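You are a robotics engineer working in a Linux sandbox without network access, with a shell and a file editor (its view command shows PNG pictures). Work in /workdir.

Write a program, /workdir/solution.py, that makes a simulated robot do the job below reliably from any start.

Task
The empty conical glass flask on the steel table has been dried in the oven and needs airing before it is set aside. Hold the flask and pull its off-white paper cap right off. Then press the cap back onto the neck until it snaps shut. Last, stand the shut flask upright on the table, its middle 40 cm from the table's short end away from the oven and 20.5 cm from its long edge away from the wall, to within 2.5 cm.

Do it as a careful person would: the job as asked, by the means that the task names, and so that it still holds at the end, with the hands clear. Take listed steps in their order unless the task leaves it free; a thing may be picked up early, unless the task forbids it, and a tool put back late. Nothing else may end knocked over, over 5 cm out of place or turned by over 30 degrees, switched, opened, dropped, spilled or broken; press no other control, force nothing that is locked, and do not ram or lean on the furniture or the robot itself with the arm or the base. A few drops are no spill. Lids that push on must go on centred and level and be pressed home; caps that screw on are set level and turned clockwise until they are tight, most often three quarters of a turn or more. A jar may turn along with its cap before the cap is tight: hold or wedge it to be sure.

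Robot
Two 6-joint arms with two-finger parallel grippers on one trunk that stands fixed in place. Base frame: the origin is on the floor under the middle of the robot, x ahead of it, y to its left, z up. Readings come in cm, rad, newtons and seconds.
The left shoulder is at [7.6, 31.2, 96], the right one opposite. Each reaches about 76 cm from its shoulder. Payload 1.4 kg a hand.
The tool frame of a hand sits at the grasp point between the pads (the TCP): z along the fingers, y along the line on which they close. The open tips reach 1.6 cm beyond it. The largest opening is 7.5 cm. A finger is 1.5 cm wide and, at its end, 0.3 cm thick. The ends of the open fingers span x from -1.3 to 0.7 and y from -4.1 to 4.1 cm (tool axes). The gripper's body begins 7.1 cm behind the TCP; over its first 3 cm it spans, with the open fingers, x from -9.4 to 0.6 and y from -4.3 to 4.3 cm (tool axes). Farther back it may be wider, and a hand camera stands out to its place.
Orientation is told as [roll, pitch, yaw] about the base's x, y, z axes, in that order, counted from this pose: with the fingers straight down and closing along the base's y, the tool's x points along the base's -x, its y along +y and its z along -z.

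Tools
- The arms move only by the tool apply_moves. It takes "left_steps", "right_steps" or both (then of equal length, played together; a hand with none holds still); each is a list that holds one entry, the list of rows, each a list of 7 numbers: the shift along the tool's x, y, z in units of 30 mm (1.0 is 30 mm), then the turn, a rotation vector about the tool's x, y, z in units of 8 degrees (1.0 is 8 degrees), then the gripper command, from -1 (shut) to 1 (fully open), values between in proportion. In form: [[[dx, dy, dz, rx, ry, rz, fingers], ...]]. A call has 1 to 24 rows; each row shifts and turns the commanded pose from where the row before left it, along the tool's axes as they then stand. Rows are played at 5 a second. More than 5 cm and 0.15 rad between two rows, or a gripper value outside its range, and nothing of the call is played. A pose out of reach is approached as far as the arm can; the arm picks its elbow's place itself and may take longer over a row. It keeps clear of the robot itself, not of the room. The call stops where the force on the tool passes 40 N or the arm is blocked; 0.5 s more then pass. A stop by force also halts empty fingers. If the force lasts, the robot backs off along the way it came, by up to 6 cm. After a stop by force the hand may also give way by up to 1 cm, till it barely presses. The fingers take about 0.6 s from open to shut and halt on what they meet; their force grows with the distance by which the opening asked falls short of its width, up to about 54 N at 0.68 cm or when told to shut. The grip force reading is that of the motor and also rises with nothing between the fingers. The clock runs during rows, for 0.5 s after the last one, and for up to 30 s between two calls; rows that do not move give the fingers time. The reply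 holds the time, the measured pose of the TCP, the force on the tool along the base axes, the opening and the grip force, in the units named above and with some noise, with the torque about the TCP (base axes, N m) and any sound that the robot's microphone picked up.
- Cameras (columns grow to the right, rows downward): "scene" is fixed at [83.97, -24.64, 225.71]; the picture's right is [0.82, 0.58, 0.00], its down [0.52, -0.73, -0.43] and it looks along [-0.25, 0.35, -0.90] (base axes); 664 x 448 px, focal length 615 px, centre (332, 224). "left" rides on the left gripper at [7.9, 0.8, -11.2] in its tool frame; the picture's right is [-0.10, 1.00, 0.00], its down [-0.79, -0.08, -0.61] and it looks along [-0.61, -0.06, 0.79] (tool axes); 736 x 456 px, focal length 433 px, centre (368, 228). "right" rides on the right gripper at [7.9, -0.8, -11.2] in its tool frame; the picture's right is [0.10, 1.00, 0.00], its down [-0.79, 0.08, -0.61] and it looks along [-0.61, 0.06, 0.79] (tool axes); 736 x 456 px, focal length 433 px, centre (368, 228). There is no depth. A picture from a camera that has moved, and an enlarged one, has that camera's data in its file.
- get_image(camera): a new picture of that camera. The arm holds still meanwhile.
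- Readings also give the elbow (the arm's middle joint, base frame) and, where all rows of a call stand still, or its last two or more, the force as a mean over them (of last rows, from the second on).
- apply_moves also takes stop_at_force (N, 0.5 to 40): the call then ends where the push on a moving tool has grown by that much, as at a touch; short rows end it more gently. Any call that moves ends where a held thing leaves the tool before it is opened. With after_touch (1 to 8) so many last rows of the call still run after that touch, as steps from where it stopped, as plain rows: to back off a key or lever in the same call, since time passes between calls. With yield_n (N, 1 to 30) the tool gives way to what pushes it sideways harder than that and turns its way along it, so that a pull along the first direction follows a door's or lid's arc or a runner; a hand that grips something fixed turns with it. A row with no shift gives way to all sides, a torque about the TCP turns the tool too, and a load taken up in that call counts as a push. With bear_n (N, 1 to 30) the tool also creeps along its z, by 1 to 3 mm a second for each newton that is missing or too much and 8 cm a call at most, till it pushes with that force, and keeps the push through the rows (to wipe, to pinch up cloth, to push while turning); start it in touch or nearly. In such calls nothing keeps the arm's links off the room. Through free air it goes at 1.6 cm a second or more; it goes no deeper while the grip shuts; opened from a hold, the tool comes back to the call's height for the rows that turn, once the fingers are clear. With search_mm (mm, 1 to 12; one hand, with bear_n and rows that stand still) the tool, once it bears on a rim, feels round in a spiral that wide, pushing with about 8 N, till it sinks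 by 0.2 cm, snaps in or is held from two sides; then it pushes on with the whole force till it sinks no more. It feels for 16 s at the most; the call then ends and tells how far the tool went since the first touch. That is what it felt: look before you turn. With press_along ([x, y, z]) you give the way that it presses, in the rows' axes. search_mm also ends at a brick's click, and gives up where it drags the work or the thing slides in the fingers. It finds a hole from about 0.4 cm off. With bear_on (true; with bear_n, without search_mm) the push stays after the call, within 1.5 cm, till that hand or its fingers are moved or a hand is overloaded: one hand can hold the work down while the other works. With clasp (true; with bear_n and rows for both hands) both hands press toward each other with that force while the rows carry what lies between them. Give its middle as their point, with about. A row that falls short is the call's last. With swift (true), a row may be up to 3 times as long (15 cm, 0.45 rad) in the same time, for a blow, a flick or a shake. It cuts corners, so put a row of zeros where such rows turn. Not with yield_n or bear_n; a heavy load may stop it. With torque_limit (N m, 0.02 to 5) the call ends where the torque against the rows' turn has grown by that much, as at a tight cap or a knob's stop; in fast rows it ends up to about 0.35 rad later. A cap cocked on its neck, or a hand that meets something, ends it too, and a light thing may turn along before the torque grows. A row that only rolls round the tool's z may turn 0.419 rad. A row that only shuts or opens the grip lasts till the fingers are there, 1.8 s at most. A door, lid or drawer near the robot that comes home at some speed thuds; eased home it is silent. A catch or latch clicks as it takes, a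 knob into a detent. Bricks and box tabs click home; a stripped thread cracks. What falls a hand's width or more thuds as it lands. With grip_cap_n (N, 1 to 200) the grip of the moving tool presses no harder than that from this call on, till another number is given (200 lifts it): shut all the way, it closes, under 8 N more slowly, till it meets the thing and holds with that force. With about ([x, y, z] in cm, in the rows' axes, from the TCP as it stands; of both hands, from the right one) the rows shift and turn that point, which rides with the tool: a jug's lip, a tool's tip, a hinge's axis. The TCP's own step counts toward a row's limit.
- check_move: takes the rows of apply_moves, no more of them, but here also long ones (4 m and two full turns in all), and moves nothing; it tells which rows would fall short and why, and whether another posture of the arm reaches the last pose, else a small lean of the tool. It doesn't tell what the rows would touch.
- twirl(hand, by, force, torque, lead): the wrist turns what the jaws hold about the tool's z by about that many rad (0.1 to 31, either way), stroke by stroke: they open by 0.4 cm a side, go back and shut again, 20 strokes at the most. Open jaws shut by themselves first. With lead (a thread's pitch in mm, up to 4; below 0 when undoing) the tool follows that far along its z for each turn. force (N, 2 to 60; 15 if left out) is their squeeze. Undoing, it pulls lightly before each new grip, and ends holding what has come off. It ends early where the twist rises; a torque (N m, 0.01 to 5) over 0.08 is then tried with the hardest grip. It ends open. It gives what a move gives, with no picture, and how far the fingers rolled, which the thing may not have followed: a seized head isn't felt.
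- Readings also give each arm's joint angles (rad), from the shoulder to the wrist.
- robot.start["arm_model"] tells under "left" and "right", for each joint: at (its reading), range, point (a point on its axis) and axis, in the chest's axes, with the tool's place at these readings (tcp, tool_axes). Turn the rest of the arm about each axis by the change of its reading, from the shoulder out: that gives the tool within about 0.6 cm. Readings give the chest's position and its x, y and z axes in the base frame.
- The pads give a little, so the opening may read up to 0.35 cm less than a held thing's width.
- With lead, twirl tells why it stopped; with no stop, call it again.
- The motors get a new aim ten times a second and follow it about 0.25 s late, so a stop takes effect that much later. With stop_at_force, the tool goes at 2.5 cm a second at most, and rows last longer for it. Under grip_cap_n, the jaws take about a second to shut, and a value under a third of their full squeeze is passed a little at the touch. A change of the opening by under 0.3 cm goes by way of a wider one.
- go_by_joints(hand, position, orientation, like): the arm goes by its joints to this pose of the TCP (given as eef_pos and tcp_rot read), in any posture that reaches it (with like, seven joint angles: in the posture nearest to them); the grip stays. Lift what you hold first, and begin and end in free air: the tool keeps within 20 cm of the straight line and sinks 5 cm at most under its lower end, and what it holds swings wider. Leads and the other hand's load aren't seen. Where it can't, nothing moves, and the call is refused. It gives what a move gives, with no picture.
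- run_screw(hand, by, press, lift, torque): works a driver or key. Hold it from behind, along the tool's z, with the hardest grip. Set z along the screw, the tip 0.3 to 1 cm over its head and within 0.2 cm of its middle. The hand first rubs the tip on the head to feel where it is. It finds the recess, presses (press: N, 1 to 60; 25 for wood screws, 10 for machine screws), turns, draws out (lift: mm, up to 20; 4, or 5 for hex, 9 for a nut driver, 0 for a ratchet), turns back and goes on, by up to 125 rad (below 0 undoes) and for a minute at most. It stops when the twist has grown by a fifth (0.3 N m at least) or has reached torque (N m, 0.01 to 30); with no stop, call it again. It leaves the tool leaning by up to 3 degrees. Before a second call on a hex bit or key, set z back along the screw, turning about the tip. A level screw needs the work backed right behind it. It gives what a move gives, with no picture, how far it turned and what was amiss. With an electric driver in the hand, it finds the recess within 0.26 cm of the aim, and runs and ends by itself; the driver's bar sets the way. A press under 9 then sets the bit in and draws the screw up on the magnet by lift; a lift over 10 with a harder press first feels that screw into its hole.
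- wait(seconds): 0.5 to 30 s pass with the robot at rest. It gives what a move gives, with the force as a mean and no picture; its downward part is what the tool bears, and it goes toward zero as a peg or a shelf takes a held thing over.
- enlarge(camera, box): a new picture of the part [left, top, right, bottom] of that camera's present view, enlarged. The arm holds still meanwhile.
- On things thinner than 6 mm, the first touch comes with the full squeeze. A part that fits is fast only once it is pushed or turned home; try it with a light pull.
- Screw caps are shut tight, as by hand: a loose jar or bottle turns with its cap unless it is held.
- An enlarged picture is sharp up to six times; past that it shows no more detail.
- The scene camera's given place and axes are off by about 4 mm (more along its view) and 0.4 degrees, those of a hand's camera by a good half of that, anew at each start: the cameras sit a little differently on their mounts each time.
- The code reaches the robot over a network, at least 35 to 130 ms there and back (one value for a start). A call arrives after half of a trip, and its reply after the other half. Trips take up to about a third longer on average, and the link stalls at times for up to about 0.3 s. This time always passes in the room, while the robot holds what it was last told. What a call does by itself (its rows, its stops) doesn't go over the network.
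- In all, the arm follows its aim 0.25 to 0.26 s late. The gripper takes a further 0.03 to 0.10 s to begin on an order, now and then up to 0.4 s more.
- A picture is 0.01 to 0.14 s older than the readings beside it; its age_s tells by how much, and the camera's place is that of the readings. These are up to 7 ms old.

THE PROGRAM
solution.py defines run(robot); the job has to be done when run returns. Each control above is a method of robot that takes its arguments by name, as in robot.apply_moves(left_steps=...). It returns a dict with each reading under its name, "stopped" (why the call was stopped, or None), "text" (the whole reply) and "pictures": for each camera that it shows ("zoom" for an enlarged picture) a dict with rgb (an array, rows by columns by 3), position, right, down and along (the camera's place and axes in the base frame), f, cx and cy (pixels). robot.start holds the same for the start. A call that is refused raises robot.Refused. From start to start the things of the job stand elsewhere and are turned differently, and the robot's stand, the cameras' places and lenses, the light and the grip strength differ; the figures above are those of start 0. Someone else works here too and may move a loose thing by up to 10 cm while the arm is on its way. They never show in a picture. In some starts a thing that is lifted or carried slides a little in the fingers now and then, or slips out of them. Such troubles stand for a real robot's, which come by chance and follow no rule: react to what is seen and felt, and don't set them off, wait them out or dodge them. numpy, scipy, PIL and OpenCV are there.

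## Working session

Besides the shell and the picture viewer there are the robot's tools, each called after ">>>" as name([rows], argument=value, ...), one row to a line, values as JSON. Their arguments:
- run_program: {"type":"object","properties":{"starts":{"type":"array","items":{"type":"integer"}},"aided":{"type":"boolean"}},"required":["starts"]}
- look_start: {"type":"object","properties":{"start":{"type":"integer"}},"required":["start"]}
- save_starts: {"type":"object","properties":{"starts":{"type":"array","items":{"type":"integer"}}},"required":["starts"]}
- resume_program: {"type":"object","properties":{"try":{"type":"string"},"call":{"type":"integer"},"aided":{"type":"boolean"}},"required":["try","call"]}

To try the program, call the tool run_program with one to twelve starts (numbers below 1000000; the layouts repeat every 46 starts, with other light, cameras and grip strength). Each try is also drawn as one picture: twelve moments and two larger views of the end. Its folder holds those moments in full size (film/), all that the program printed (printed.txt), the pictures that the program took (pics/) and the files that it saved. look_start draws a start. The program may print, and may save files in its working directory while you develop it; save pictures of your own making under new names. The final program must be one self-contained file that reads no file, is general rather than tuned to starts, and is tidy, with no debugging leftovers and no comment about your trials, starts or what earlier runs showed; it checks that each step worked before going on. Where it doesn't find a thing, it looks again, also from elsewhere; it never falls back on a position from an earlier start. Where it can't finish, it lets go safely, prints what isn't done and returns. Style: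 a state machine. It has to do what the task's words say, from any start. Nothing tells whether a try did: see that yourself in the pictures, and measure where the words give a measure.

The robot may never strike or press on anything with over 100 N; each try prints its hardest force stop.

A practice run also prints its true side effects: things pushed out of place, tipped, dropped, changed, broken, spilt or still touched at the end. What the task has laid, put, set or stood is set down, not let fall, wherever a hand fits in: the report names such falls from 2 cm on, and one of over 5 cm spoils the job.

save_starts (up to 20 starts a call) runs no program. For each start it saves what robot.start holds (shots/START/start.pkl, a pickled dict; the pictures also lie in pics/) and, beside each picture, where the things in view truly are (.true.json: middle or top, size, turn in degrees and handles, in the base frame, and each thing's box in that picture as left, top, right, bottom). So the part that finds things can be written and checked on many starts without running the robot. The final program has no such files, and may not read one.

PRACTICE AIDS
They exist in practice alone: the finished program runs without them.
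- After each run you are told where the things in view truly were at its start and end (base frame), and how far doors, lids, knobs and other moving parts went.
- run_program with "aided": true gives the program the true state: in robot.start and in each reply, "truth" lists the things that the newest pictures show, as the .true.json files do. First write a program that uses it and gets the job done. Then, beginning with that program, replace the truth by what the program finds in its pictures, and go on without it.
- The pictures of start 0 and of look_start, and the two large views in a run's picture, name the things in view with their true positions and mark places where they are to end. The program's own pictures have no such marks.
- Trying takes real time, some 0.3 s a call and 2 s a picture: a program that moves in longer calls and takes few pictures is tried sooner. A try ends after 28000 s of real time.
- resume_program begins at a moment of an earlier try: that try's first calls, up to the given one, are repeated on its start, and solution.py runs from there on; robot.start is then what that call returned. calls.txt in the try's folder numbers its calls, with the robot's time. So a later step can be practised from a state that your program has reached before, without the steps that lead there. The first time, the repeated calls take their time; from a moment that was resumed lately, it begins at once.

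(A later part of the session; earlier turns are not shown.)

```bash
cd /workdir; cat dev/p5_job.py
```

```text
# ---------------------------------------------------------------- moving and looking

class Trouble(Exception):
    """A step has not worked out."""


class Body:
    """The robot's moves and senses."""

    def __init__(self, robot):
        self.robot = robot
        self.arms = [Arm(robot.start, side) for side in SIDES]
        self.cap_shut = True

    def take_in(self, reply):
        """Note a reply's readings, and listen for the cap: it pops open and snaps shut."""
        heard = str(reply.get("heard"))
        if "pop" in heard or "snap" in heard:
            self.cap_shut = heard.rfind("snap") > heard.rfind("pop")
        for arm in self.arms:
            arm.read(reply)
        if reply["stopped"] or "heard" in reply or any("reach" in key for key in reply): print("   !", reply["t"], reply["stopped"], heard, [k for k in reply if "reach" in k])  #DBG

    def play(self, rows, **options):
        """Play rows for some arms. Tells whether they all ran."""
        for first in range(0, max(map(len, rows.values())), 24):
            steps = {arm.side + "_steps": [part[first:first + 24]] for arm, part in rows.items()}
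            reply = self.robot.apply_moves(**steps, **options)
            self.take_in(reply)
            for arm in self.arms:
                if reply["stopped"] or any(key.startswith(arm.side + " hand out of reach") for key in reply):
                    arm.command, arm.sag = arm.pose, np.zeros(6)
            if reply["stopped"]:
                return False
        return True

    def move(self, paths, step=3.0, push=None):
        """Lead arms through poses, so many cm a row. With a push (N), they are in touch with something."""
        legs = {arm: list(zip([arm.pose, *path], path)) for arm, path in paths.items()}
        lengths = [[max(norm(b[0] - a[0]), 25 * norm(rotvec(b[1] @ a[1].T))) for a, b in part] for part in legs.values()]
        counts = np.max(lengths, axis=0) // step + 1
        rows = {}
        for arm, part in legs.items():
            poses = [between(*leg, (k + 1) / count) for leg, count in zip(part, counts) for k in range(int(count))]
            rows[arm] = arm.rows(poses, None if push is None else [push] * len(poses))
        ran = self.play(rows)
        if ran and push is None:
            for arm in paths:
                arm.learn_lead()
        return ran

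    def reach(self, arm, pose, step=3.0, within=0.5):
        """Go to a pose through free air, and come to rest this near to it if the joints allow."""
        lead = arm.sag
        for _ in range(4):
            if not self.move({arm: [pose]}, step):
                raise Trouble(f"the {arm.side} hand was stopped")
            if norm(arm.pose[0] - arm.wanted[0]) < within:
                break
        if norm(arm.pose[0] - pose[0]) > within + 0.8:
            arm.sag = lead
            raise Trouble(f"the {arm.side} hand did not get to its place")

    def lean(self, arm, pose, force):
        """Hold a pose and push downward with this force."""
        self.move({arm: [pose, pose]}, 0.5, -force * UP)

    def lower(self, arm, pose):
        """Lower a held thing to a pose, and on from there till the table stops it."""
        for force in (0.0, 1.5, 3.0, 4.5, 6.0):
            before = arm.pose[0][2]
            self.lean(arm, pose, force)
            print("  down", force, arm.pose[0] - pose[0], arm.force[2])  #DBG
            if arm.opening < 3.0 or force > 2 and before - arm.pose[0][2] < 0.2:
                break

    def fingers(self, arm, value, force=30):
        arm.fingers = value
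        self.play({arm: [[0, 0, 0, 0, 0, 0, value]]}, grip_cap_n=force)

    def wait(self, seconds):
        self.take_in(self.robot.wait(seconds=seconds))

    def scene(self):
        view = View(self.robot.get_image(camera="scene")["pictures"]["scene"])
        hide_arms(view, self.arms)
        return view

    def hand_view(self, arm, tool=None):
        return View(self.robot.get_image(camera=arm.side)["pictures"][arm.side], tool)


# ---------------------------------------------------------------- the job

class Job:
    """A state machine: each state is a method that checks its own work and gives the next state."""

    PATIENCE = 14  # troubles
    CLEAR_LIFT, HOVER_LIFT, NEST_LIFT, ENTERED_LIFT = 4.7, 5.3, 3.95, 2.5  # of the cap over its seat
    ENTRY_TILT = 0.25
    ENTRY_SHIFTS = ((-0.1, 0.0), (-0.6, 0.3), (0.5, 0.3), (-0.1, -0.5), (-0.1, 0.7), (-1.1, 0.0), (1.0, 0.0))

    def __init__(self, robot):
        self.body = Body(robot)
        self.table = self.planner = self.work = self.carry = None
        self.flask = self.hint = None  # its foot as the scene camera tells it, and roughly as a hand's camera does
        self.holder = self.foot = self.grip = None  # the arm that has the flask, and its foot as that arm tells it
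        self.unladen = None  # that arm's lead without the flask's weight
        self.seat = self.anchor = None  # with the cap home: the pulling hand's pose and the holding hand's place
        self.aired = False
        self.visits = Counter()

    def run(self):
        state = self.unfold
        while state is not None:
            self.visits[state.__name__] += 1
            print("STATE", state.__name__)  #DBG
            try:
                state = state()
            except (Trouble, self.body.robot.Refused) as trouble:
                print(f"Trouble in {state.__name__}: {trouble}")
                self.visits["troubles"] += 1
                state = self.recover if self.visits["troubles"] < self.PATIENCE + 4 else self.report

    # ---- finding out what is next

    def unfold(self):
        """Raise both hands over the table's height and bring them to rest, out of the scene camera's way."""
        lowest = [-np.inf, -np.inf, TABLE_HEIGHT + 9]
        self.body.move({arm: [(np.maximum(arm.pose[0], lowest), arm.pose[1]), rest_pose(arm)] for arm in self.body.arms})
        return self.survey

    def survey(self):
        view, hint, self.hint = self.body.scene(), self.hint, None
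        self.table = self.table or find_table(view)
        seen = self.table and find_cap(view, self.table, hint)
        self.flask = hint if seen is None else seen
        if self.flask is None:
            return self.search
        self.planner = Planner(self.body.arms, self.table, find_obstacles(view, self.table, self.flask))
        print("flask", self.flask, self.table.place(self.flask))  #DBG
        return self.decide

    def search(self):
        """Look with the hands' cameras from over the table, and leave the arms where they hide other parts of it."""
        round_ = self.visits["search"]
        if round_ > 9:
            print("The flask was not found." if self.table else "The table was not found.")
            return self.report
        if self.table:
            self.body.move({arm: [rest_pose(arm, (2.0, 16.0, 9.0)[round_ % 3])] for arm in self.body.arms})
            middle, nearest = self.table.point((FREE_LENGTH / 2, TABLE_WIDTH / 2), BAND_HEIGHT), np.inf
            for arm in self.body.arms:
                band = find_band(self.body.hand_view(arm), middle, UP, 36.0)
                print("search", band)  #DBG
                if band is not None and abs(band[2] - middle[2]) < 6 and norm(band - arm.pose[0]) < nearest:
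                    self.hint, nearest = self.table.point(self.table.place(band)), norm(band - arm.pose[0])
        self.body.move({arm: [rest_pose(arm, (3.0, 0.0, -2.0)[round_ % 3])] for arm in self.body.arms})
        return self.survey

    def decide(self):
        if self.visits["decide"] > 18 or self.visits["troubles"] >= self.PATIENCE:
            return self.report
        if self.aired and self.body.cap_shut:
            if self.miss() < min(1.0 + 0.25 * self.visits["set_down"], 2.0):
                return self.report
            self.carry = self.planner.carry(self.flask, self.table.point(GOAL))
        else:
            self.work = self.planner.work(self.flask)
            spot = self.planner.work_place(self.flask) if self.work.strain > 3.5 else self.flask
            print("work", self.work.strain, self.work.holder.side, np.degrees([self.work.hold.heading, self.work.pull.heading, self.work.hold.dip]), spot)  #DBG
            if self.work.strain < min(self.planner.work(spot).strain + 1.5 + 5 * self.visits["set_down"], HOPELESS):
                return self.hold_flask
            self.carry = self.planner.carry(self.flask, spot)
        if self.carry is None:
            raise Trouble("no hand can carry the flask from where it is seen")
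        return self.pick_up

    def miss(self):
        return norm(self.table.place(self.flask) - GOAL)

    def aim(self, arm, grip):
        """Bring an open hand up to the flask, aiming anew by its camera at each halt.
        Gives the flask's foot and the grip as that arm's readings tell them."""
        foot, heading = self.flask, grip.heading
        for halt, (step, within, leeway) in enumerate(((3.0, 1.0, 5.0), (1.5, 0.4, 3.5), (1.2, 0.25, 3.0))):
            self.body.reach(arm, approach(arm, foot, grip)[halt], step, within)
            if halt == 1 and self.holder is None:
                seen = find_cap(self.body.scene(), self.table)
                if seen is not None and norm(seen - self.flask) > 1.5:
                    raise Trouble("the flask has moved")
            expected, axis = foot + BAND_HEIGHT * UP, turn(level(grip.heading) * grip.roll) @ UP
            view = self.body.hand_view(arm)
            band = find_band(view, expected, axis, leeway)
            if band is None:
                raise Trouble("the flask is not where it was seen")
            fitted, axis, evidence = fit_outline(view, band, axis)
            print("  look", arm.side, halt, "band", band - expected, "fit", fitted - band, "roll %.1f ev %.2f" % (np.degrees(swing(UP, axis) @ level(grip.heading)), evidence))  #DBG
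            trust = (0.3, 0.5, 0.0)[halt]  # in the distance along the line of sight
            if evidence > 0.3 and view.shows(view.project(foot + 4.0 * UP)):
                band, trust = fitted, (0.6, 0.9, 0.6)[halt]
                grip = grip._replace(roll=np.clip(swing(UP, axis) @ level(grip.heading), -0.16, 0.16))
            sight = unit(band - view.place)
            foot = foot + (band - expected) - (1 - trust) * sight * ((band - expected) @ sight)
            if halt < 2:
                grip = self.planner.eased(arm, foot, grip._replace(heading=heading))
                print("  eased %.1f" % np.degrees(grip.heading - heading))  #DBG
        self.body.reach(arm, grip_pose(foot, grip, 4.0), 1.0, 0.3)
        return foot, grip

    def take(self, arm, grip):
        self.foot, self.grip = self.aim(arm, grip)
        self.body.reach(arm, grip_pose(self.foot, self.grip), 1.0, 0.15)
        self.body.fingers(arm, -1, 28)
        print("  took", arm.side, arm.opening, self.foot, np.degrees(self.grip.roll))  #DBG
        self.holder, self.unladen = arm, arm.sag
        if not self.has_flask():
            raise Trouble("the fingers did not close on the flask's cone")

    def has_flask(self):
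        return self.holder is not None and self.holder.fingers < 0 and 4.75 < self.holder.opening < 7.0

    # ---- carrying the flask

    def pick_up(self):
        self.take(self.carry.arm, self.carry.grip)
        return self.carry_over

    def carry_over(self):
        """Carry the flask low over the table."""
        arm, target = self.holder, self.carry.target + (self.foot - self.flask)
        path = carry_path(self.foot, self.grip, target, self.carry.heading, self.carry.bow)
        poses = [grip_pose(*step, rise=CARRY_LIFT) for step in path]
        print("  carry", self.carry.strain, target, np.degrees([self.grip.heading, self.carry.heading, self.grip.dip]), self.carry.bow)  #DBG
        self.body.reach(arm, poses[0], 0.6, 0.4)
        for leg in (poses[1:3], poses[3:6], poses[6:]):
            if not (self.body.move({arm: leg}, 1.3) and self.has_flask()):
                raise Trouble("the flask slipped")
            print("  leg", arm.opening, arm.pose[0] - leg[-1][0])  #DBG
        self.body.reach(arm, poses[-1], 0.6, 0.4)
        print("  carried", arm.opening, arm.pose[0], arm.q, arm.sag - self.unladen)  #DBG
        return self.set_down

    def set_down(self):
        arm = self.holder
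        arm.sag = self.unladen
        if arm.opening > 3.0:
            self.body.lower(arm, (arm.pose[0] * FLAT + grip_pose(self.foot, self.grip)[0] * UP, arm.pose[1]))
        return self.let_go

    def let_go(self):
        self.withdraw(self.holder)
        self.holder = self.seat = None
        return self.survey

    def withdraw(self, arm):
        """Ease off, open the fingers, back out and go to rest."""
        if arm.fingers < 1:
            self.body.lean(arm, arm.pose, 0.0)
            self.body.fingers(arm, 1)
        place, axes = arm.pose
        if norm(place - rest_pose(arm)[0]) > 10:
            back = -unit(axes[:, 2] * FLAT)
            unbend = turn(0.4 * (straight_heading(arm, place) - np.arctan2(axes[1, 2], axes[0, 2])) * UP)
            clear = place + 12.0 * (unbend @ back) + max(2.0, TABLE_HEIGHT + 14 - place[2]) * UP
            self.body.move({arm: [(place + 5.5 * back + 0.5 * UP, axes), (clear, unbend @ axes)]}, 1.4)
        self.body.move({arm: [rest_pose(arm)]})

    # ---- taking the cap off and putting it back

    def hold_flask(self):
        self.take(self.work.holder, self.work.hold)
        return self.press_flask

    def press_flask(self):
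        """Press the flask onto the table, so that it stays there when the cap is pulled."""
        pose = self.holder.pose
        for force in (3.0, 8.0):
            self.body.lean(self.holder, pose, force)
            if self.holder.pose[0][2] < pose[0][2] - 1.2:
                raise Trouble("the flask does not bear the hand")
        return self.grip_cap

    def grip_cap(self):
        arm = self.work.puller
        foot, grip = self.aim(arm, self.work.pull)
        lead, anchor = arm.sag, self.holder.pose[0]
        self.body.reach(arm, grip_pose(foot, grip), 1.0, 0.15)
        print("  nudge %.2f" % norm(self.holder.pose[0] - anchor))  #DBG
        if norm(self.holder.pose[0] - anchor) > 0.12:  # the fingertips have met the other hand
            arm.sag = lead
            self.body.reach(arm, grip_pose(foot, grip, 0.6), 1.0, 0.15)
        self.body.fingers(arm, -1, 40)
        print("  cap", arm.opening, foot, np.degrees(grip.roll), arm.pose[0] - grip_pose(foot, grip)[0], arm.q)  #DBG
        self.body.lean(arm, arm.pose, 0.0)
        lift = 0.0 if self.seat is None else self.cap_lift()
        self.seat, self.anchor = (arm.pose[0] - lift * UP, arm.pose[1]), self.holder.pose[0]
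        self.probe("seat")  #DBG
        if not self.has_cap():
            raise Trouble("the fingers did not close on the cap")
        return self.press_cap if self.aired and lift < self.ENTERED_LIFT else self.pull_cap

    def has_cap(self):
        return self.seat is not None and abs(self.work.puller.opening - 2 * CAP_RADIUS) < 0.7

    def cap_lift(self):
        return (self.work.puller.pose[0] - self.cap_pose(0.0)[0])[2]

    def cap_pose(self, lift, ahead=0.0, aside=0.0, tilt=0.0):
        """The hand's pose that puts the cap's mouth so far from its seat, with its top leaning toward the robot."""
        place, axes = self.seat
        forward, way = unit(axes[:, 2] * FLAT), -inward(self.work.puller)
        mouth = (CAP_MOUTH - self.work.pull.height) * UP + self.work.pull.short * forward
        roll = turn(axes[:, 2] * tilt * way)
        shift = lift * UP + ahead * forward + aside * way * np.cross(UP, forward)
        return place + (self.holder.pose[0] - self.anchor) + mouth + shift - roll @ mouth, roll @ axes

    def slide_cap(self, way, arrived, limit):
        """Work the cap up or down the neck in short steps. Where it sticks, rock it and push harder, up to a limit (N)."""
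        force = 0.0
        for _ in range(30):
            if not (self.has_cap() and self.has_flask()):
                raise Trouble(f"the {'flask' if self.has_cap() else 'cap'} slipped out of the fingers")
            if arrived() or force > limit:
                break
            lift, rock = self.cap_lift(), float(force > 2)
            path = [self.cap_pose(lift + way * step, 0.25 * rock * sway, 0.0, 0.04 * rock * sway)
                    for step, sway in ((0.4, 1), (0.7, -1), (1.0, 0))]
            self.body.move({self.work.puller: path}, 0.8, way * force * UP)
            print("  slide", way, force, "%.2f" % self.cap_lift())  #DBG
            force = 0.0 if way * (self.cap_lift() - lift) > 0.4 else force + 1.5
        return arrived()

    def pull_cap(self):
        """Pull the cap till it is clear of the neck."""
        if not self.slide_cap(1, lambda: self.cap_lift() > self.CLEAR_LIFT, 10.0):
            raise Trouble("the cap is stuck on the neck")
        self.body.cap_shut = False
        return self.enter_cap if self.aired else self.air_flask

    def air_flask(self):
        """Hold the cap away from the open neck for a moment."""
        self.body.reach(self.work.puller, self.cap_pose(self.HOVER_LIFT + 1.5), 0.8, 1.0)
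        self.body.reach(self.work.puller, self.cap_pose(AIRING_LIFT, -AIRING_BACK), 1.0)
        self.body.wait(2.0)
        self.aired = True
        self.probe("aired")  #DBG
        self.body.reach(self.work.puller, self.cap_pose(self.HOVER_LIFT + 1.5), 1.0, 1.0)
        return self.enter_cap

    def enter_cap(self):
        """Hook the tilted cap's low rim over the lip, wiggle it across till it nests, and level it."""
        arm, tilt, attempt = self.work.puller, self.ENTRY_TILT, self.visits["enter_cap"] - 1
        if not self.has_cap():
            raise Trouble("the cap slipped out of the fingers")
        if attempt >= 2 * len(self.ENTRY_SHIFTS):
            return self.lay_cap_down
        ahead, aside = self.ENTRY_SHIFTS[attempt % len(self.ENTRY_SHIFTS)]
        self.body.reach(arm, self.cap_pose(self.HOVER_LIFT, ahead), 0.8, 0.25)
        self.probe("hover")  #DBG
        self.body.reach(arm, self.cap_pose(self.HOVER_LIFT, ahead, aside - 0.9, tilt), 0.8, 0.25)
        rows = np.arange(24)
        lifts = np.interp(rows, (0, 3, 12, 18, 23), (5.0, 4.0, 3.7, 3.0, 2.8))
        wiggles = 0.45 * np.sin((rows - 7) * np.pi / 4) * np.interp(rows, (6, 7, 17, 23), (0, 1, 1, 0.4))
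        slides = np.interp(rows, (0, 3, 14, 23), (-0.9, -0.8, 0.6, 0.7))
        path = [self.cap_pose(*place, tilt) for place in zip(lifts, ahead + wiggles, aside + slides)]
        self.body.play({arm: arm.rows(path, np.outer(np.interp(rows, (12, 18), (0, -0.8)), UP))})
        print("  nest %.2f" % self.cap_lift())  #DBG
        if self.cap_lift() > self.NEST_LIFT or not self.has_cap():
            return self.pull_cap
        path = [self.cap_pose(2.8 - 0.6 * share, ahead + 0.27 * np.sin(3 * np.pi * share), aside + 0.7 - 0.4 * share,
                              tilt * (1 - share)) for share in np.linspace(0, 1, 12)]
        self.body.play({arm: arm.rows(path, [-0.8 * UP] * len(path))})
        self.probe("level")  #DBG
        if not self.slide_cap(-1, lambda: self.cap_lift() < self.ENTERED_LIFT, 1.5):
            return self.pull_cap
        self.seat = (self.seat[0] + (arm.pose[0] - self.cap_pose(0.0)[0]) * FLAT, self.seat[1])
        return self.press_cap

    def press_cap(self):
        """Press the cap down till it snaps."""
        snapped = self.slide_cap(-1, lambda: self.body.cap_shut, 12.0)
        self.probe("pressed")  #DBG
        return self.release_cap if snapped else self.pull_cap

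    def release_cap(self):
        """Let go of the cap. If it stays shut and the other hand's grip is as it was, that hand carries the flask on."""
        width, self.seat = self.holder.opening, None
        self.withdraw(self.work.puller)
        if not self.body.cap_shut or abs(self.holder.opening - width) > 0.25:
            return self.let_go
        self.body.lean(self.holder, self.holder.pose, 0.0)
        self.carry = self.planner.carry(self.flask, self.table.point(GOAL), (self.holder, self.grip))
        return self.carry_over if self.carry and self.carry.strain < 4 else self.let_go

    # ---- when things go wrong

    def recover(self):
        """Go on with a loose cap while the flask is still held; else free both hands and take a new look."""
        self.body.wait(0.5)
        hopeful = self.has_flask() and self.visits["troubles"] < self.PATIENCE
        if self.has_cap() and self.cap_lift() > self.ENTERED_LIFT:
            return self.pull_cap if hopeful else self.lay_cap_down
        for arm in self.body.arms:
            if arm is not self.holder:
                self.withdraw(arm)
        if hopeful and self.seat is not None and not self.body.cap_shut:
            return self.seek_cap
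        return self.set_down if self.holder else self.survey

    def seek_cap(self):
        """The cap has left the fingers: look for it on the neck."""
        if self.visits["seek_cap"] <= 3:
            return self.press_flask
        print("The cap was not found on the neck.")
        self.withdraw(self.holder)
        return self.report

    def lay_cap_down(self):
        """Give up on the cap: let go of the flask, and stand the cap on the table."""
        arm = self.work.puller
        self.body.move({arm: [self.cap_pose(AIRING_LIFT), self.cap_pose(AIRING_LIFT, -AIRING_BACK)]}, 1.0)
        self.withdraw(self.holder)
        self.holder = self.seat = None
        *way, pose = self.planner.cap_place(arm, self.flask)
        self.body.move({arm: way}, 1.5)
        self.body.lower(arm, pose)
        self.withdraw(arm)
        return self.report

    def report(self):
        undone = [what for what, done in (
            ("the cap has not been pulled off", self.aired),
            ("the cap is not snapped shut", self.body.cap_shut),
            ("the flask does not stand at its place", self.flask is not None and self.miss() < 2.5)) if not done]
        print("Not done: " + "; ".join(undone) + "." if undone else
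              f"Done: the flask is aired, shut and {self.miss():.1f} cm from its place.")

    def probe(self, tag):  #DBG
        arm = self.work.puller; R = self.body.robot.get_image(camera=arm.side)  #DBG
        band = find_band(View(R["pictures"][arm.side], arm.pose), np.array([2.0, 0, 0.5]), self.seat[1].T @ UP, 3)  #DBG
        T = {t["name"]: t for t in R.get("truth", [])}; F, C = T.get("conical flask"), T.get("paper cover")  #DBG
        print("  ", tag, "read", arm.pose[0] - self.cap_pose(0)[0], "band", band, *(("true", np.array(C["centre"]) - F["centre"] - [0, 0, 5.6], C["tilt"], F["tilt"], F["centre"]) if F and C else ()))  #DBG


def run(robot):
    np.set_printoptions(precision=2, suppress=True, linewidth=200)  #DBG
    Job(robot).run()
```

```bash
cd /workdir; cat dev/p1_core.py dev/p2_hand.py
```

```text
"""Air the conical flask: pull its cap off, snap it back on and stand the flask at its place.

Lengths are in cm and angles in rad, in the base frame unless a name says otherwise.
"""
from collections import Counter, namedtuple
from itertools import product

import cv2
import numpy as np
from scipy import ndimage, optimize
from scipy.spatial.transform import Rotation

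SIDES = ("left", "right")
UP = np.array([0.0, 0.0, 1.0])
FLAT = np.array([1.0, 1.0, 0.0])
FINGERS_DOWN = np.diag([-1.0, 1.0, -1.0])


# ---------------------------------------------------------------- geometry

def unit(v):
    v = np.asarray(v, float)
    return v / np.maximum(np.linalg.norm(v, axis=-1, keepdims=True), 1e-12)


def norm(v):
    return float(np.linalg.norm(v))


def turn(vector):
    return cv2.Rodrigues(np.array(vector, float))[0]


def rotvec(matrix):
    return Rotation.from_matrix(matrix).as_rotvec()


def swing(a, b):
    """The least rotation vector that takes direction a to direction b."""
    cross = np.cross(a, b)
    return unit(cross) * np.arctan2(norm(cross), a @ b)


def level(heading):
    return np.array([np.cos(heading), np.sin(heading), 0.0])


def tool_axes(heading, dip):
    """A tool that points along a heading, dips below level and closes its fingers level."""
    z = level(heading) * np.cos(dip) - UP * np.sin(dip)
    y = level(heading + np.pi / 2)
    return np.column_stack([np.cross(y, z), y, z])


def between(a, b, share):
    """The pose part of the way from pose a to pose b."""
    return a[0] + (b[0] - a[0]) * share, turn(rotvec(b[1] @ a[1].T) * share) @ a[1]


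# ---------------------------------------------------------------- arms

class Arm:
    """Kinematics of one arm, its commanded pose, and the lead that its joints' friction needs."""

    JOINTS = [0, 1, 3, 4, 5, 6]
    STIFFNESS = np.array([80.0, 80.0, 80.0, 10.0, 10.0, 10.0])  # N m per rad
    DRAG = np.array([0.003, 0.011, 0.004, 0.003, 0.005, 0.002])  # rad of lead that move a joint
    STRETCHED = 0.24  # the elbow's angle in a straight arm

    def __init__(self, start, side):
        model = start["arm_model"][side]
        origin, chest = np.array(start["chest position"]), np.array(start["chest axes"])
        self.side = side
        self.zero = np.array(model["at"])[self.JOINTS]
        self.low, self.high = np.array(model["range"])[self.JOINTS].T
        self.low[2] = self.STRETCHED + 0.34
        self.points = np.array(model["point"])[self.JOINTS] @ chest + origin
        self.axes = unit(np.array(model["axis"])[self.JOINTS] @ chest)
        self.tcp = np.array(model["tcp"]) @ chest + origin
        self.tool = Rotation.from_matrix((np.array(model["tool_axes"]) @ chest).T).as_matrix()
        self.sag = np.zeros(6)
        self.fingers = 1.0
        self.read(start)
        self.command = self.wanted = self.pose

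    def read(self, reply):
        rot = Rotation.from_euler("xyz", reply[self.side + "_tcp_rot"]).as_matrix() @ FINGERS_DOWN
        self.pose = (np.array(reply[self.side + "_eef_pos"], float), rot)
        self.q = np.array(reply[self.side + "_joint angles"])[self.JOINTS]
        self.opening = reply[self.side + "_opening"]
        self.force = np.array(reply[self.side + "_force"], float)

    def forward(self, q):
        """The tool's pose, the Jacobian and the joints' places."""
        rot, shift = np.eye(3), np.zeros(3)
        places, axes = np.empty((6, 3)), np.empty((6, 3))
        for j, (point, axis, angle) in enumerate(zip(self.points, self.axes, q - self.zero)):
            places[j], axes[j] = rot @ point + shift, rot @ axis
            step = turn(axis * angle)
            shift, rot = shift + rot @ (point - step @ point), rot @ step
        tcp = rot @ self.tcp + shift
        return (tcp, rot @ self.tool), np.vstack([np.cross(axes, tcp - places).T, axes.T]), places

    @staticmethod
    def gap(pose, goal):
        """The shift and the turn from a pose to a goal, the turn as an arc at a hand's length."""
        return np.r_[goal[0] - pose[0], 20 * rotvec(goal[1] @ pose[1].T)]

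    @staticmethod
    def joint_step(jacobian, gap, damping):
        jacobian = np.vstack([jacobian[:3], 20 * jacobian[3:]])
        return np.linalg.solve(jacobian.T @ jacobian + damping * np.eye(6), jacobian.T @ gap)

    def solve(self, goal, q):
        """Joint angles near q for a pose, and by how much they miss it."""
        for _ in range(40):
            pose, jacobian, _ = self.forward(q)
            gap = self.gap(pose, goal)
            if gap @ gap < 1e-5:
                break
            damping = 0.05 + 0.02 * gap @ gap
            step = self.joint_step(jacobian, gap, damping)
            pinned = (q <= self.low) & (step < 0) | (q >= self.high) & (step > 0)
            if pinned.any():
                step = self.joint_step(jacobian * ~pinned, gap, damping + 5)
            q = np.clip(q + step, self.low, self.high)
        return q, norm(gap)

    def rows(self, path, push=None):
        """Rows that lead the joints through the poses of a path; push (N, one for each pose) adds a force."""
        rows, q = [], self.q
        mark, driven = q.copy(), np.zeros(6)
        for k, pose in enumerate(path):
            q = self.solve(pose, q)[0]
            driven = np.clip(driven + (q - mark) / 0.002, -1, 1)
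            mark = q
            lead = self.sag + driven * self.DRAG
            if push is not None:
                lead = lead + self.forward(q)[1][:3].T @ push[k] / 100 / self.STIFFNESS
            goal = self.forward(np.clip(q + lead, self.low + 0.01, self.high - 0.01))[0]
            shift = self.command[1].T @ (goal[0] - self.command[0])
            spin = rotvec(self.command[1].T @ goal[1])
            share = 1 / max(1.0, norm(shift) / 4.8, norm(spin) / 0.145)
            self.command = between(self.command, goal, share)
            rows.append([*(shift * share / 3).tolist(), *(np.degrees(spin * share) / 8).tolist(), self.fingers])
        self.wanted = self.forward(q)[0]
        return rows

    def learn_lead(self):
        """After a move through free air: make up for what the joints stayed short of."""
        sag = self.sag + 0.55 * self.joint_step(self.forward(self.q)[1], self.gap(self.pose, self.wanted), 4.0)
        self.sag = sag / max(1.0, np.abs(sag).max() / 0.06)


# ---------------------------------------------------------------- pictures

class View:
    """A picture and its camera. Given a tool's pose, the camera is told in that tool's axes."""

    def __init__(self, picture, tool=None):
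        self.rgb = np.asarray(picture["rgb"], np.float32)
        self.grey = self.rgb.mean(axis=2)
        self.place = np.array(picture["position"], float)
        self.axes = np.array([picture["right"], picture["down"], picture["along"]], float)
        self.f, self.centre = picture["f"], np.array([picture["cx"], picture["cy"]]) - 0.5
        self.hidden = np.zeros_like(self.grey)
        self.debug = []  #DBG
        if tool is not None:
            self.place, self.axes = (self.place - tool[0]) @ tool[1], self.axes @ tool[1]

    def project(self, points):
        seen = (points - self.place) @ self.axes.T
        return self.centre + self.f * seen[..., :2] / np.maximum(seen[..., 2:], 0.1)

    def rays(self, pixels):
        flat = (np.asarray(pixels, float) - self.centre) / self.f
        return unit(flat @ self.axes[:2] + self.axes[2])

    def at_height(self, pixels, z):
        rays = self.rays(pixels)
        return self.place + rays * (z - self.place[2]) / rays[..., 2:]

    def shows(self, pixels, margin=0):
        size = np.array(self.grey.shape[::-1])
        return np.all((pixels >= margin) & (pixels <= size - 1 - margin), axis=-1)

    def clear(self, pixels):
        return self.shows(pixels, 3) & (sample(self.hidden, pixels) < 0.5)


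def blur(image, sigma):
    return cv2.GaussianBlur(image, (0, 0), sigma)


def sample(image, pixels):
    return ndimage.map_coordinates(image, [pixels[..., 1], pixels[..., 0]], order=1, mode="nearest")


# ---------------------------------------------------------------- the flask in a hand's camera

FOOT_RADIUS, FOOT_ROUND, CONE_SLANT = 4.25, 1.8, 0.272
SKIRT_HEIGHT, LIP_HEIGHT = 8.5, 14.2
BAND_RADIUS, BAND_HEIGHT = 2.2, 12.05
CAP_RADIUS, CAP_MOUTH, CAP_TOP = 2.3, 10.2, 15.2


def flask_profile():
    """Rows of radius, height and the normal's outward and upward parts, from the foot to the cap's skirt."""
    angle = np.linspace(-1.55, CONE_SLANT, 60)
    foot = np.c_[FOOT_RADIUS + FOOT_ROUND * (np.cos(angle) - 1), FOOT_ROUND * (1 + np.sin(angle)), angle]
    rise = np.linspace(0.1, SKIRT_HEIGHT - foot[-1, 1], 45)
    rows = np.vstack([foot, foot[-1] + np.outer(rise, (-np.tan(CONE_SLANT), 1, 0))])
    return np.c_[rows[:, :2], np.cos(rows[:, 2]), np.sin(rows[:, 2])]


def outline(eye, foot, axis):
    """Points of the glass's outline as seen from the eye, and the glass's normals there."""
    rise = (eye - foot) @ axis
    near = eye - foot - axis * rise
    distance, near = norm(near), unit(near)
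    r, z, out, up = flask_profile().T
    cosine = (out * r + up * (z - rise)) / (out * distance)
    keep = np.abs(cosine) < 1
    r, z, out, up, cosine = (a[keep, None] for a in (r, z, out, up, cosine))
    points, normals = [], []
    for way in (-1, 1):
        radial = cosine * near + way * np.sqrt(1 - cosine ** 2) * np.cross(axis, near)
        points.append((foot + r * radial + z * axis)[::way])
        normals.append((out * radial + up * axis)[::way])
    return np.vstack(points), np.vstack(normals)


def yellow_patches(view):
    """The pixels of each patch with the rubber band's colour, the largest first."""
    rgb = blur(view.rgb, 0.8)
    rgb = rgb / np.median((rgb + 1) / (rgb.mean(axis=2, keepdims=True) + 1), axis=(0, 1))
    red, green, blue = np.moveaxis(rgb, 2, 0)
    hue = (green - blue) / np.maximum(red - blue, 0.1)
    yellow = ((red + green) / 2 - blue) / ((red + green) / 2 + 12) * (hue > 0.52) * (hue < 0.83)
    weak = yellow > 0.27
    count, labels = cv2.connectedComponents(cv2.dilate(weak.astype(np.uint8), np.ones((7, 7), np.uint8)))
    strong = np.bincount(labels[yellow > 0.38], minlength=count)
    return [np.argwhere(weak & (labels == k))[:, ::-1] for k in np.argsort(-strong)[:4] if k and strong[k] >= 25]


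def band_middle(view, pixels, axis):
    """The middle of a ring of the band's size that lies round the axis and covers these pixels."""
    rays = view.rays(pixels)
    across = unit(np.cross(axis, rays.mean(axis=0)))
    ahead = np.cross(across, axis)
    bearing = np.arctan2(rays @ across, rays @ ahead)
    first, last = np.percentile(bearing, [0.3, 99.7])
    middle, distance = (first + last) / 2, BAND_RADIUS / np.sin((last - first) / 2)
    aside = distance * np.sin(bearing - middle)
    run = distance * np.cos(bearing - middle) - np.sqrt(np.maximum(BAND_RADIUS ** 2 - aside ** 2, 0))
    rise = run * (rays @ axis) / np.hypot(rays @ across, rays @ ahead)
    if rise.std() > 0.45:
        return None
    return view.place + distance * (np.cos(middle) * ahead + np.sin(middle) * across) + rise.mean() * axis


def find_band(view, expected, axis, within):
    """The middle of the cap's band, if it is seen this near to where it is expected."""
    for pixels in yellow_patches(view):
        middle = band_middle(view, pixels, axis) if view.shows(pixels, 1).all() else None
        if middle is not None and norm(middle - expected) < within:
            return middle
    return None


def edge_evidence(view, pixels, outward, reach):
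    """For each outline pixel and each step outward from it: how much an outermost edge shows there."""
    steps = np.arange(-reach, reach + 0.25, 0.5)
    spots = pixels[:, None] + outward[:, None] * steps[:, None]
    slope = np.gradient(sample(blur(view.grey, 0.7), spots), 0.5, axis=1)
    slope = np.abs(ndimage.uniform_filter1d(np.clip(slope, -6, 6), 3, axis=0))
    edge = slope ** 2 / (slope ** 2 + 1.5 ** 2)
    beyond = np.roll(ndimage.uniform_filter1d(edge, 7, axis=1), -9, axis=1)
    return ndimage.gaussian_filter1d((edge - 0.7 * beyond) * view.shows(spots, 3), 1.2, axis=1)


def fit_outline(view, band, axis):
    """Fit the glass's outline under a band. Gives the band's middle and the flask's axis as the glass
    tells them, and the evidence on the weaker flank (0 to 1)."""
    across = unit(np.cross(axis, band - view.place))
    shifts = np.array([0.1 * across, 0.03 * (band - view.place), 0.12 * axis, 0 * axis, 0 * axis])
    spins = np.array([0 * axis, 0 * axis, 0 * axis, 0.03 * across, 0.07 * np.cross(across, axis)])
    chance = np.random.default_rng(0)
    state, evidence = np.zeros(5), 0.0
    for spread, reach in ((1.2, 90), (0.5, 50), (0.15, 20)):
        middle, leaned = band + state @ shifts, turn(state @ spins) @ axis
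        points, normals = outline(view.place, middle - BAND_HEIGHT * leaned, leaned)
        pixels = view.project(points)
        if view.shows(pixels).sum() < 20:
            return band, axis, 0.0
        outward = unit(normals @ view.axes[:2].T)
        motions = shifts[:, None] + np.cross(spins[:, None], points - middle)
        effect = ((view.project(points + 0.01 * motions) - pixels) * outward).sum(axis=2) * 100
        table = edge_evidence(view, pixels, outward, reach)
        tries = np.vstack([np.zeros(5), chance.normal(0, spread, (6000, 5))])
        for round_ in range(7):
            columns = np.clip(np.rint(2 * (tries @ effect + reach)).astype(int), 0, table.shape[1] - 1)
            found = table[np.arange(len(table)), columns]
            order = np.argsort(1.5 * ((state + tries) ** 2).sum(axis=1) - found.sum(axis=1))[:40]
            best, found = tries[order], found[order[0]]
            jumps = chance.normal(0, spread * 0.3 * 0.65 ** round_, (40, 40, 5)) * chance.random((40, 40, 1))
            tries = np.vstack([best, (best + jumps).reshape(-1, 5)])
        state = state + best[0]
        flanks = [view.shows(pixels, 3) & (way * normals @ across > 0) for way in (-1, 1)]
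        evidence = min(found[flank].sum() / max(flank.sum(), 15) for flank in flanks)
    return band + state @ shifts, turn(state @ spins) @ axis, float(evidence)
```

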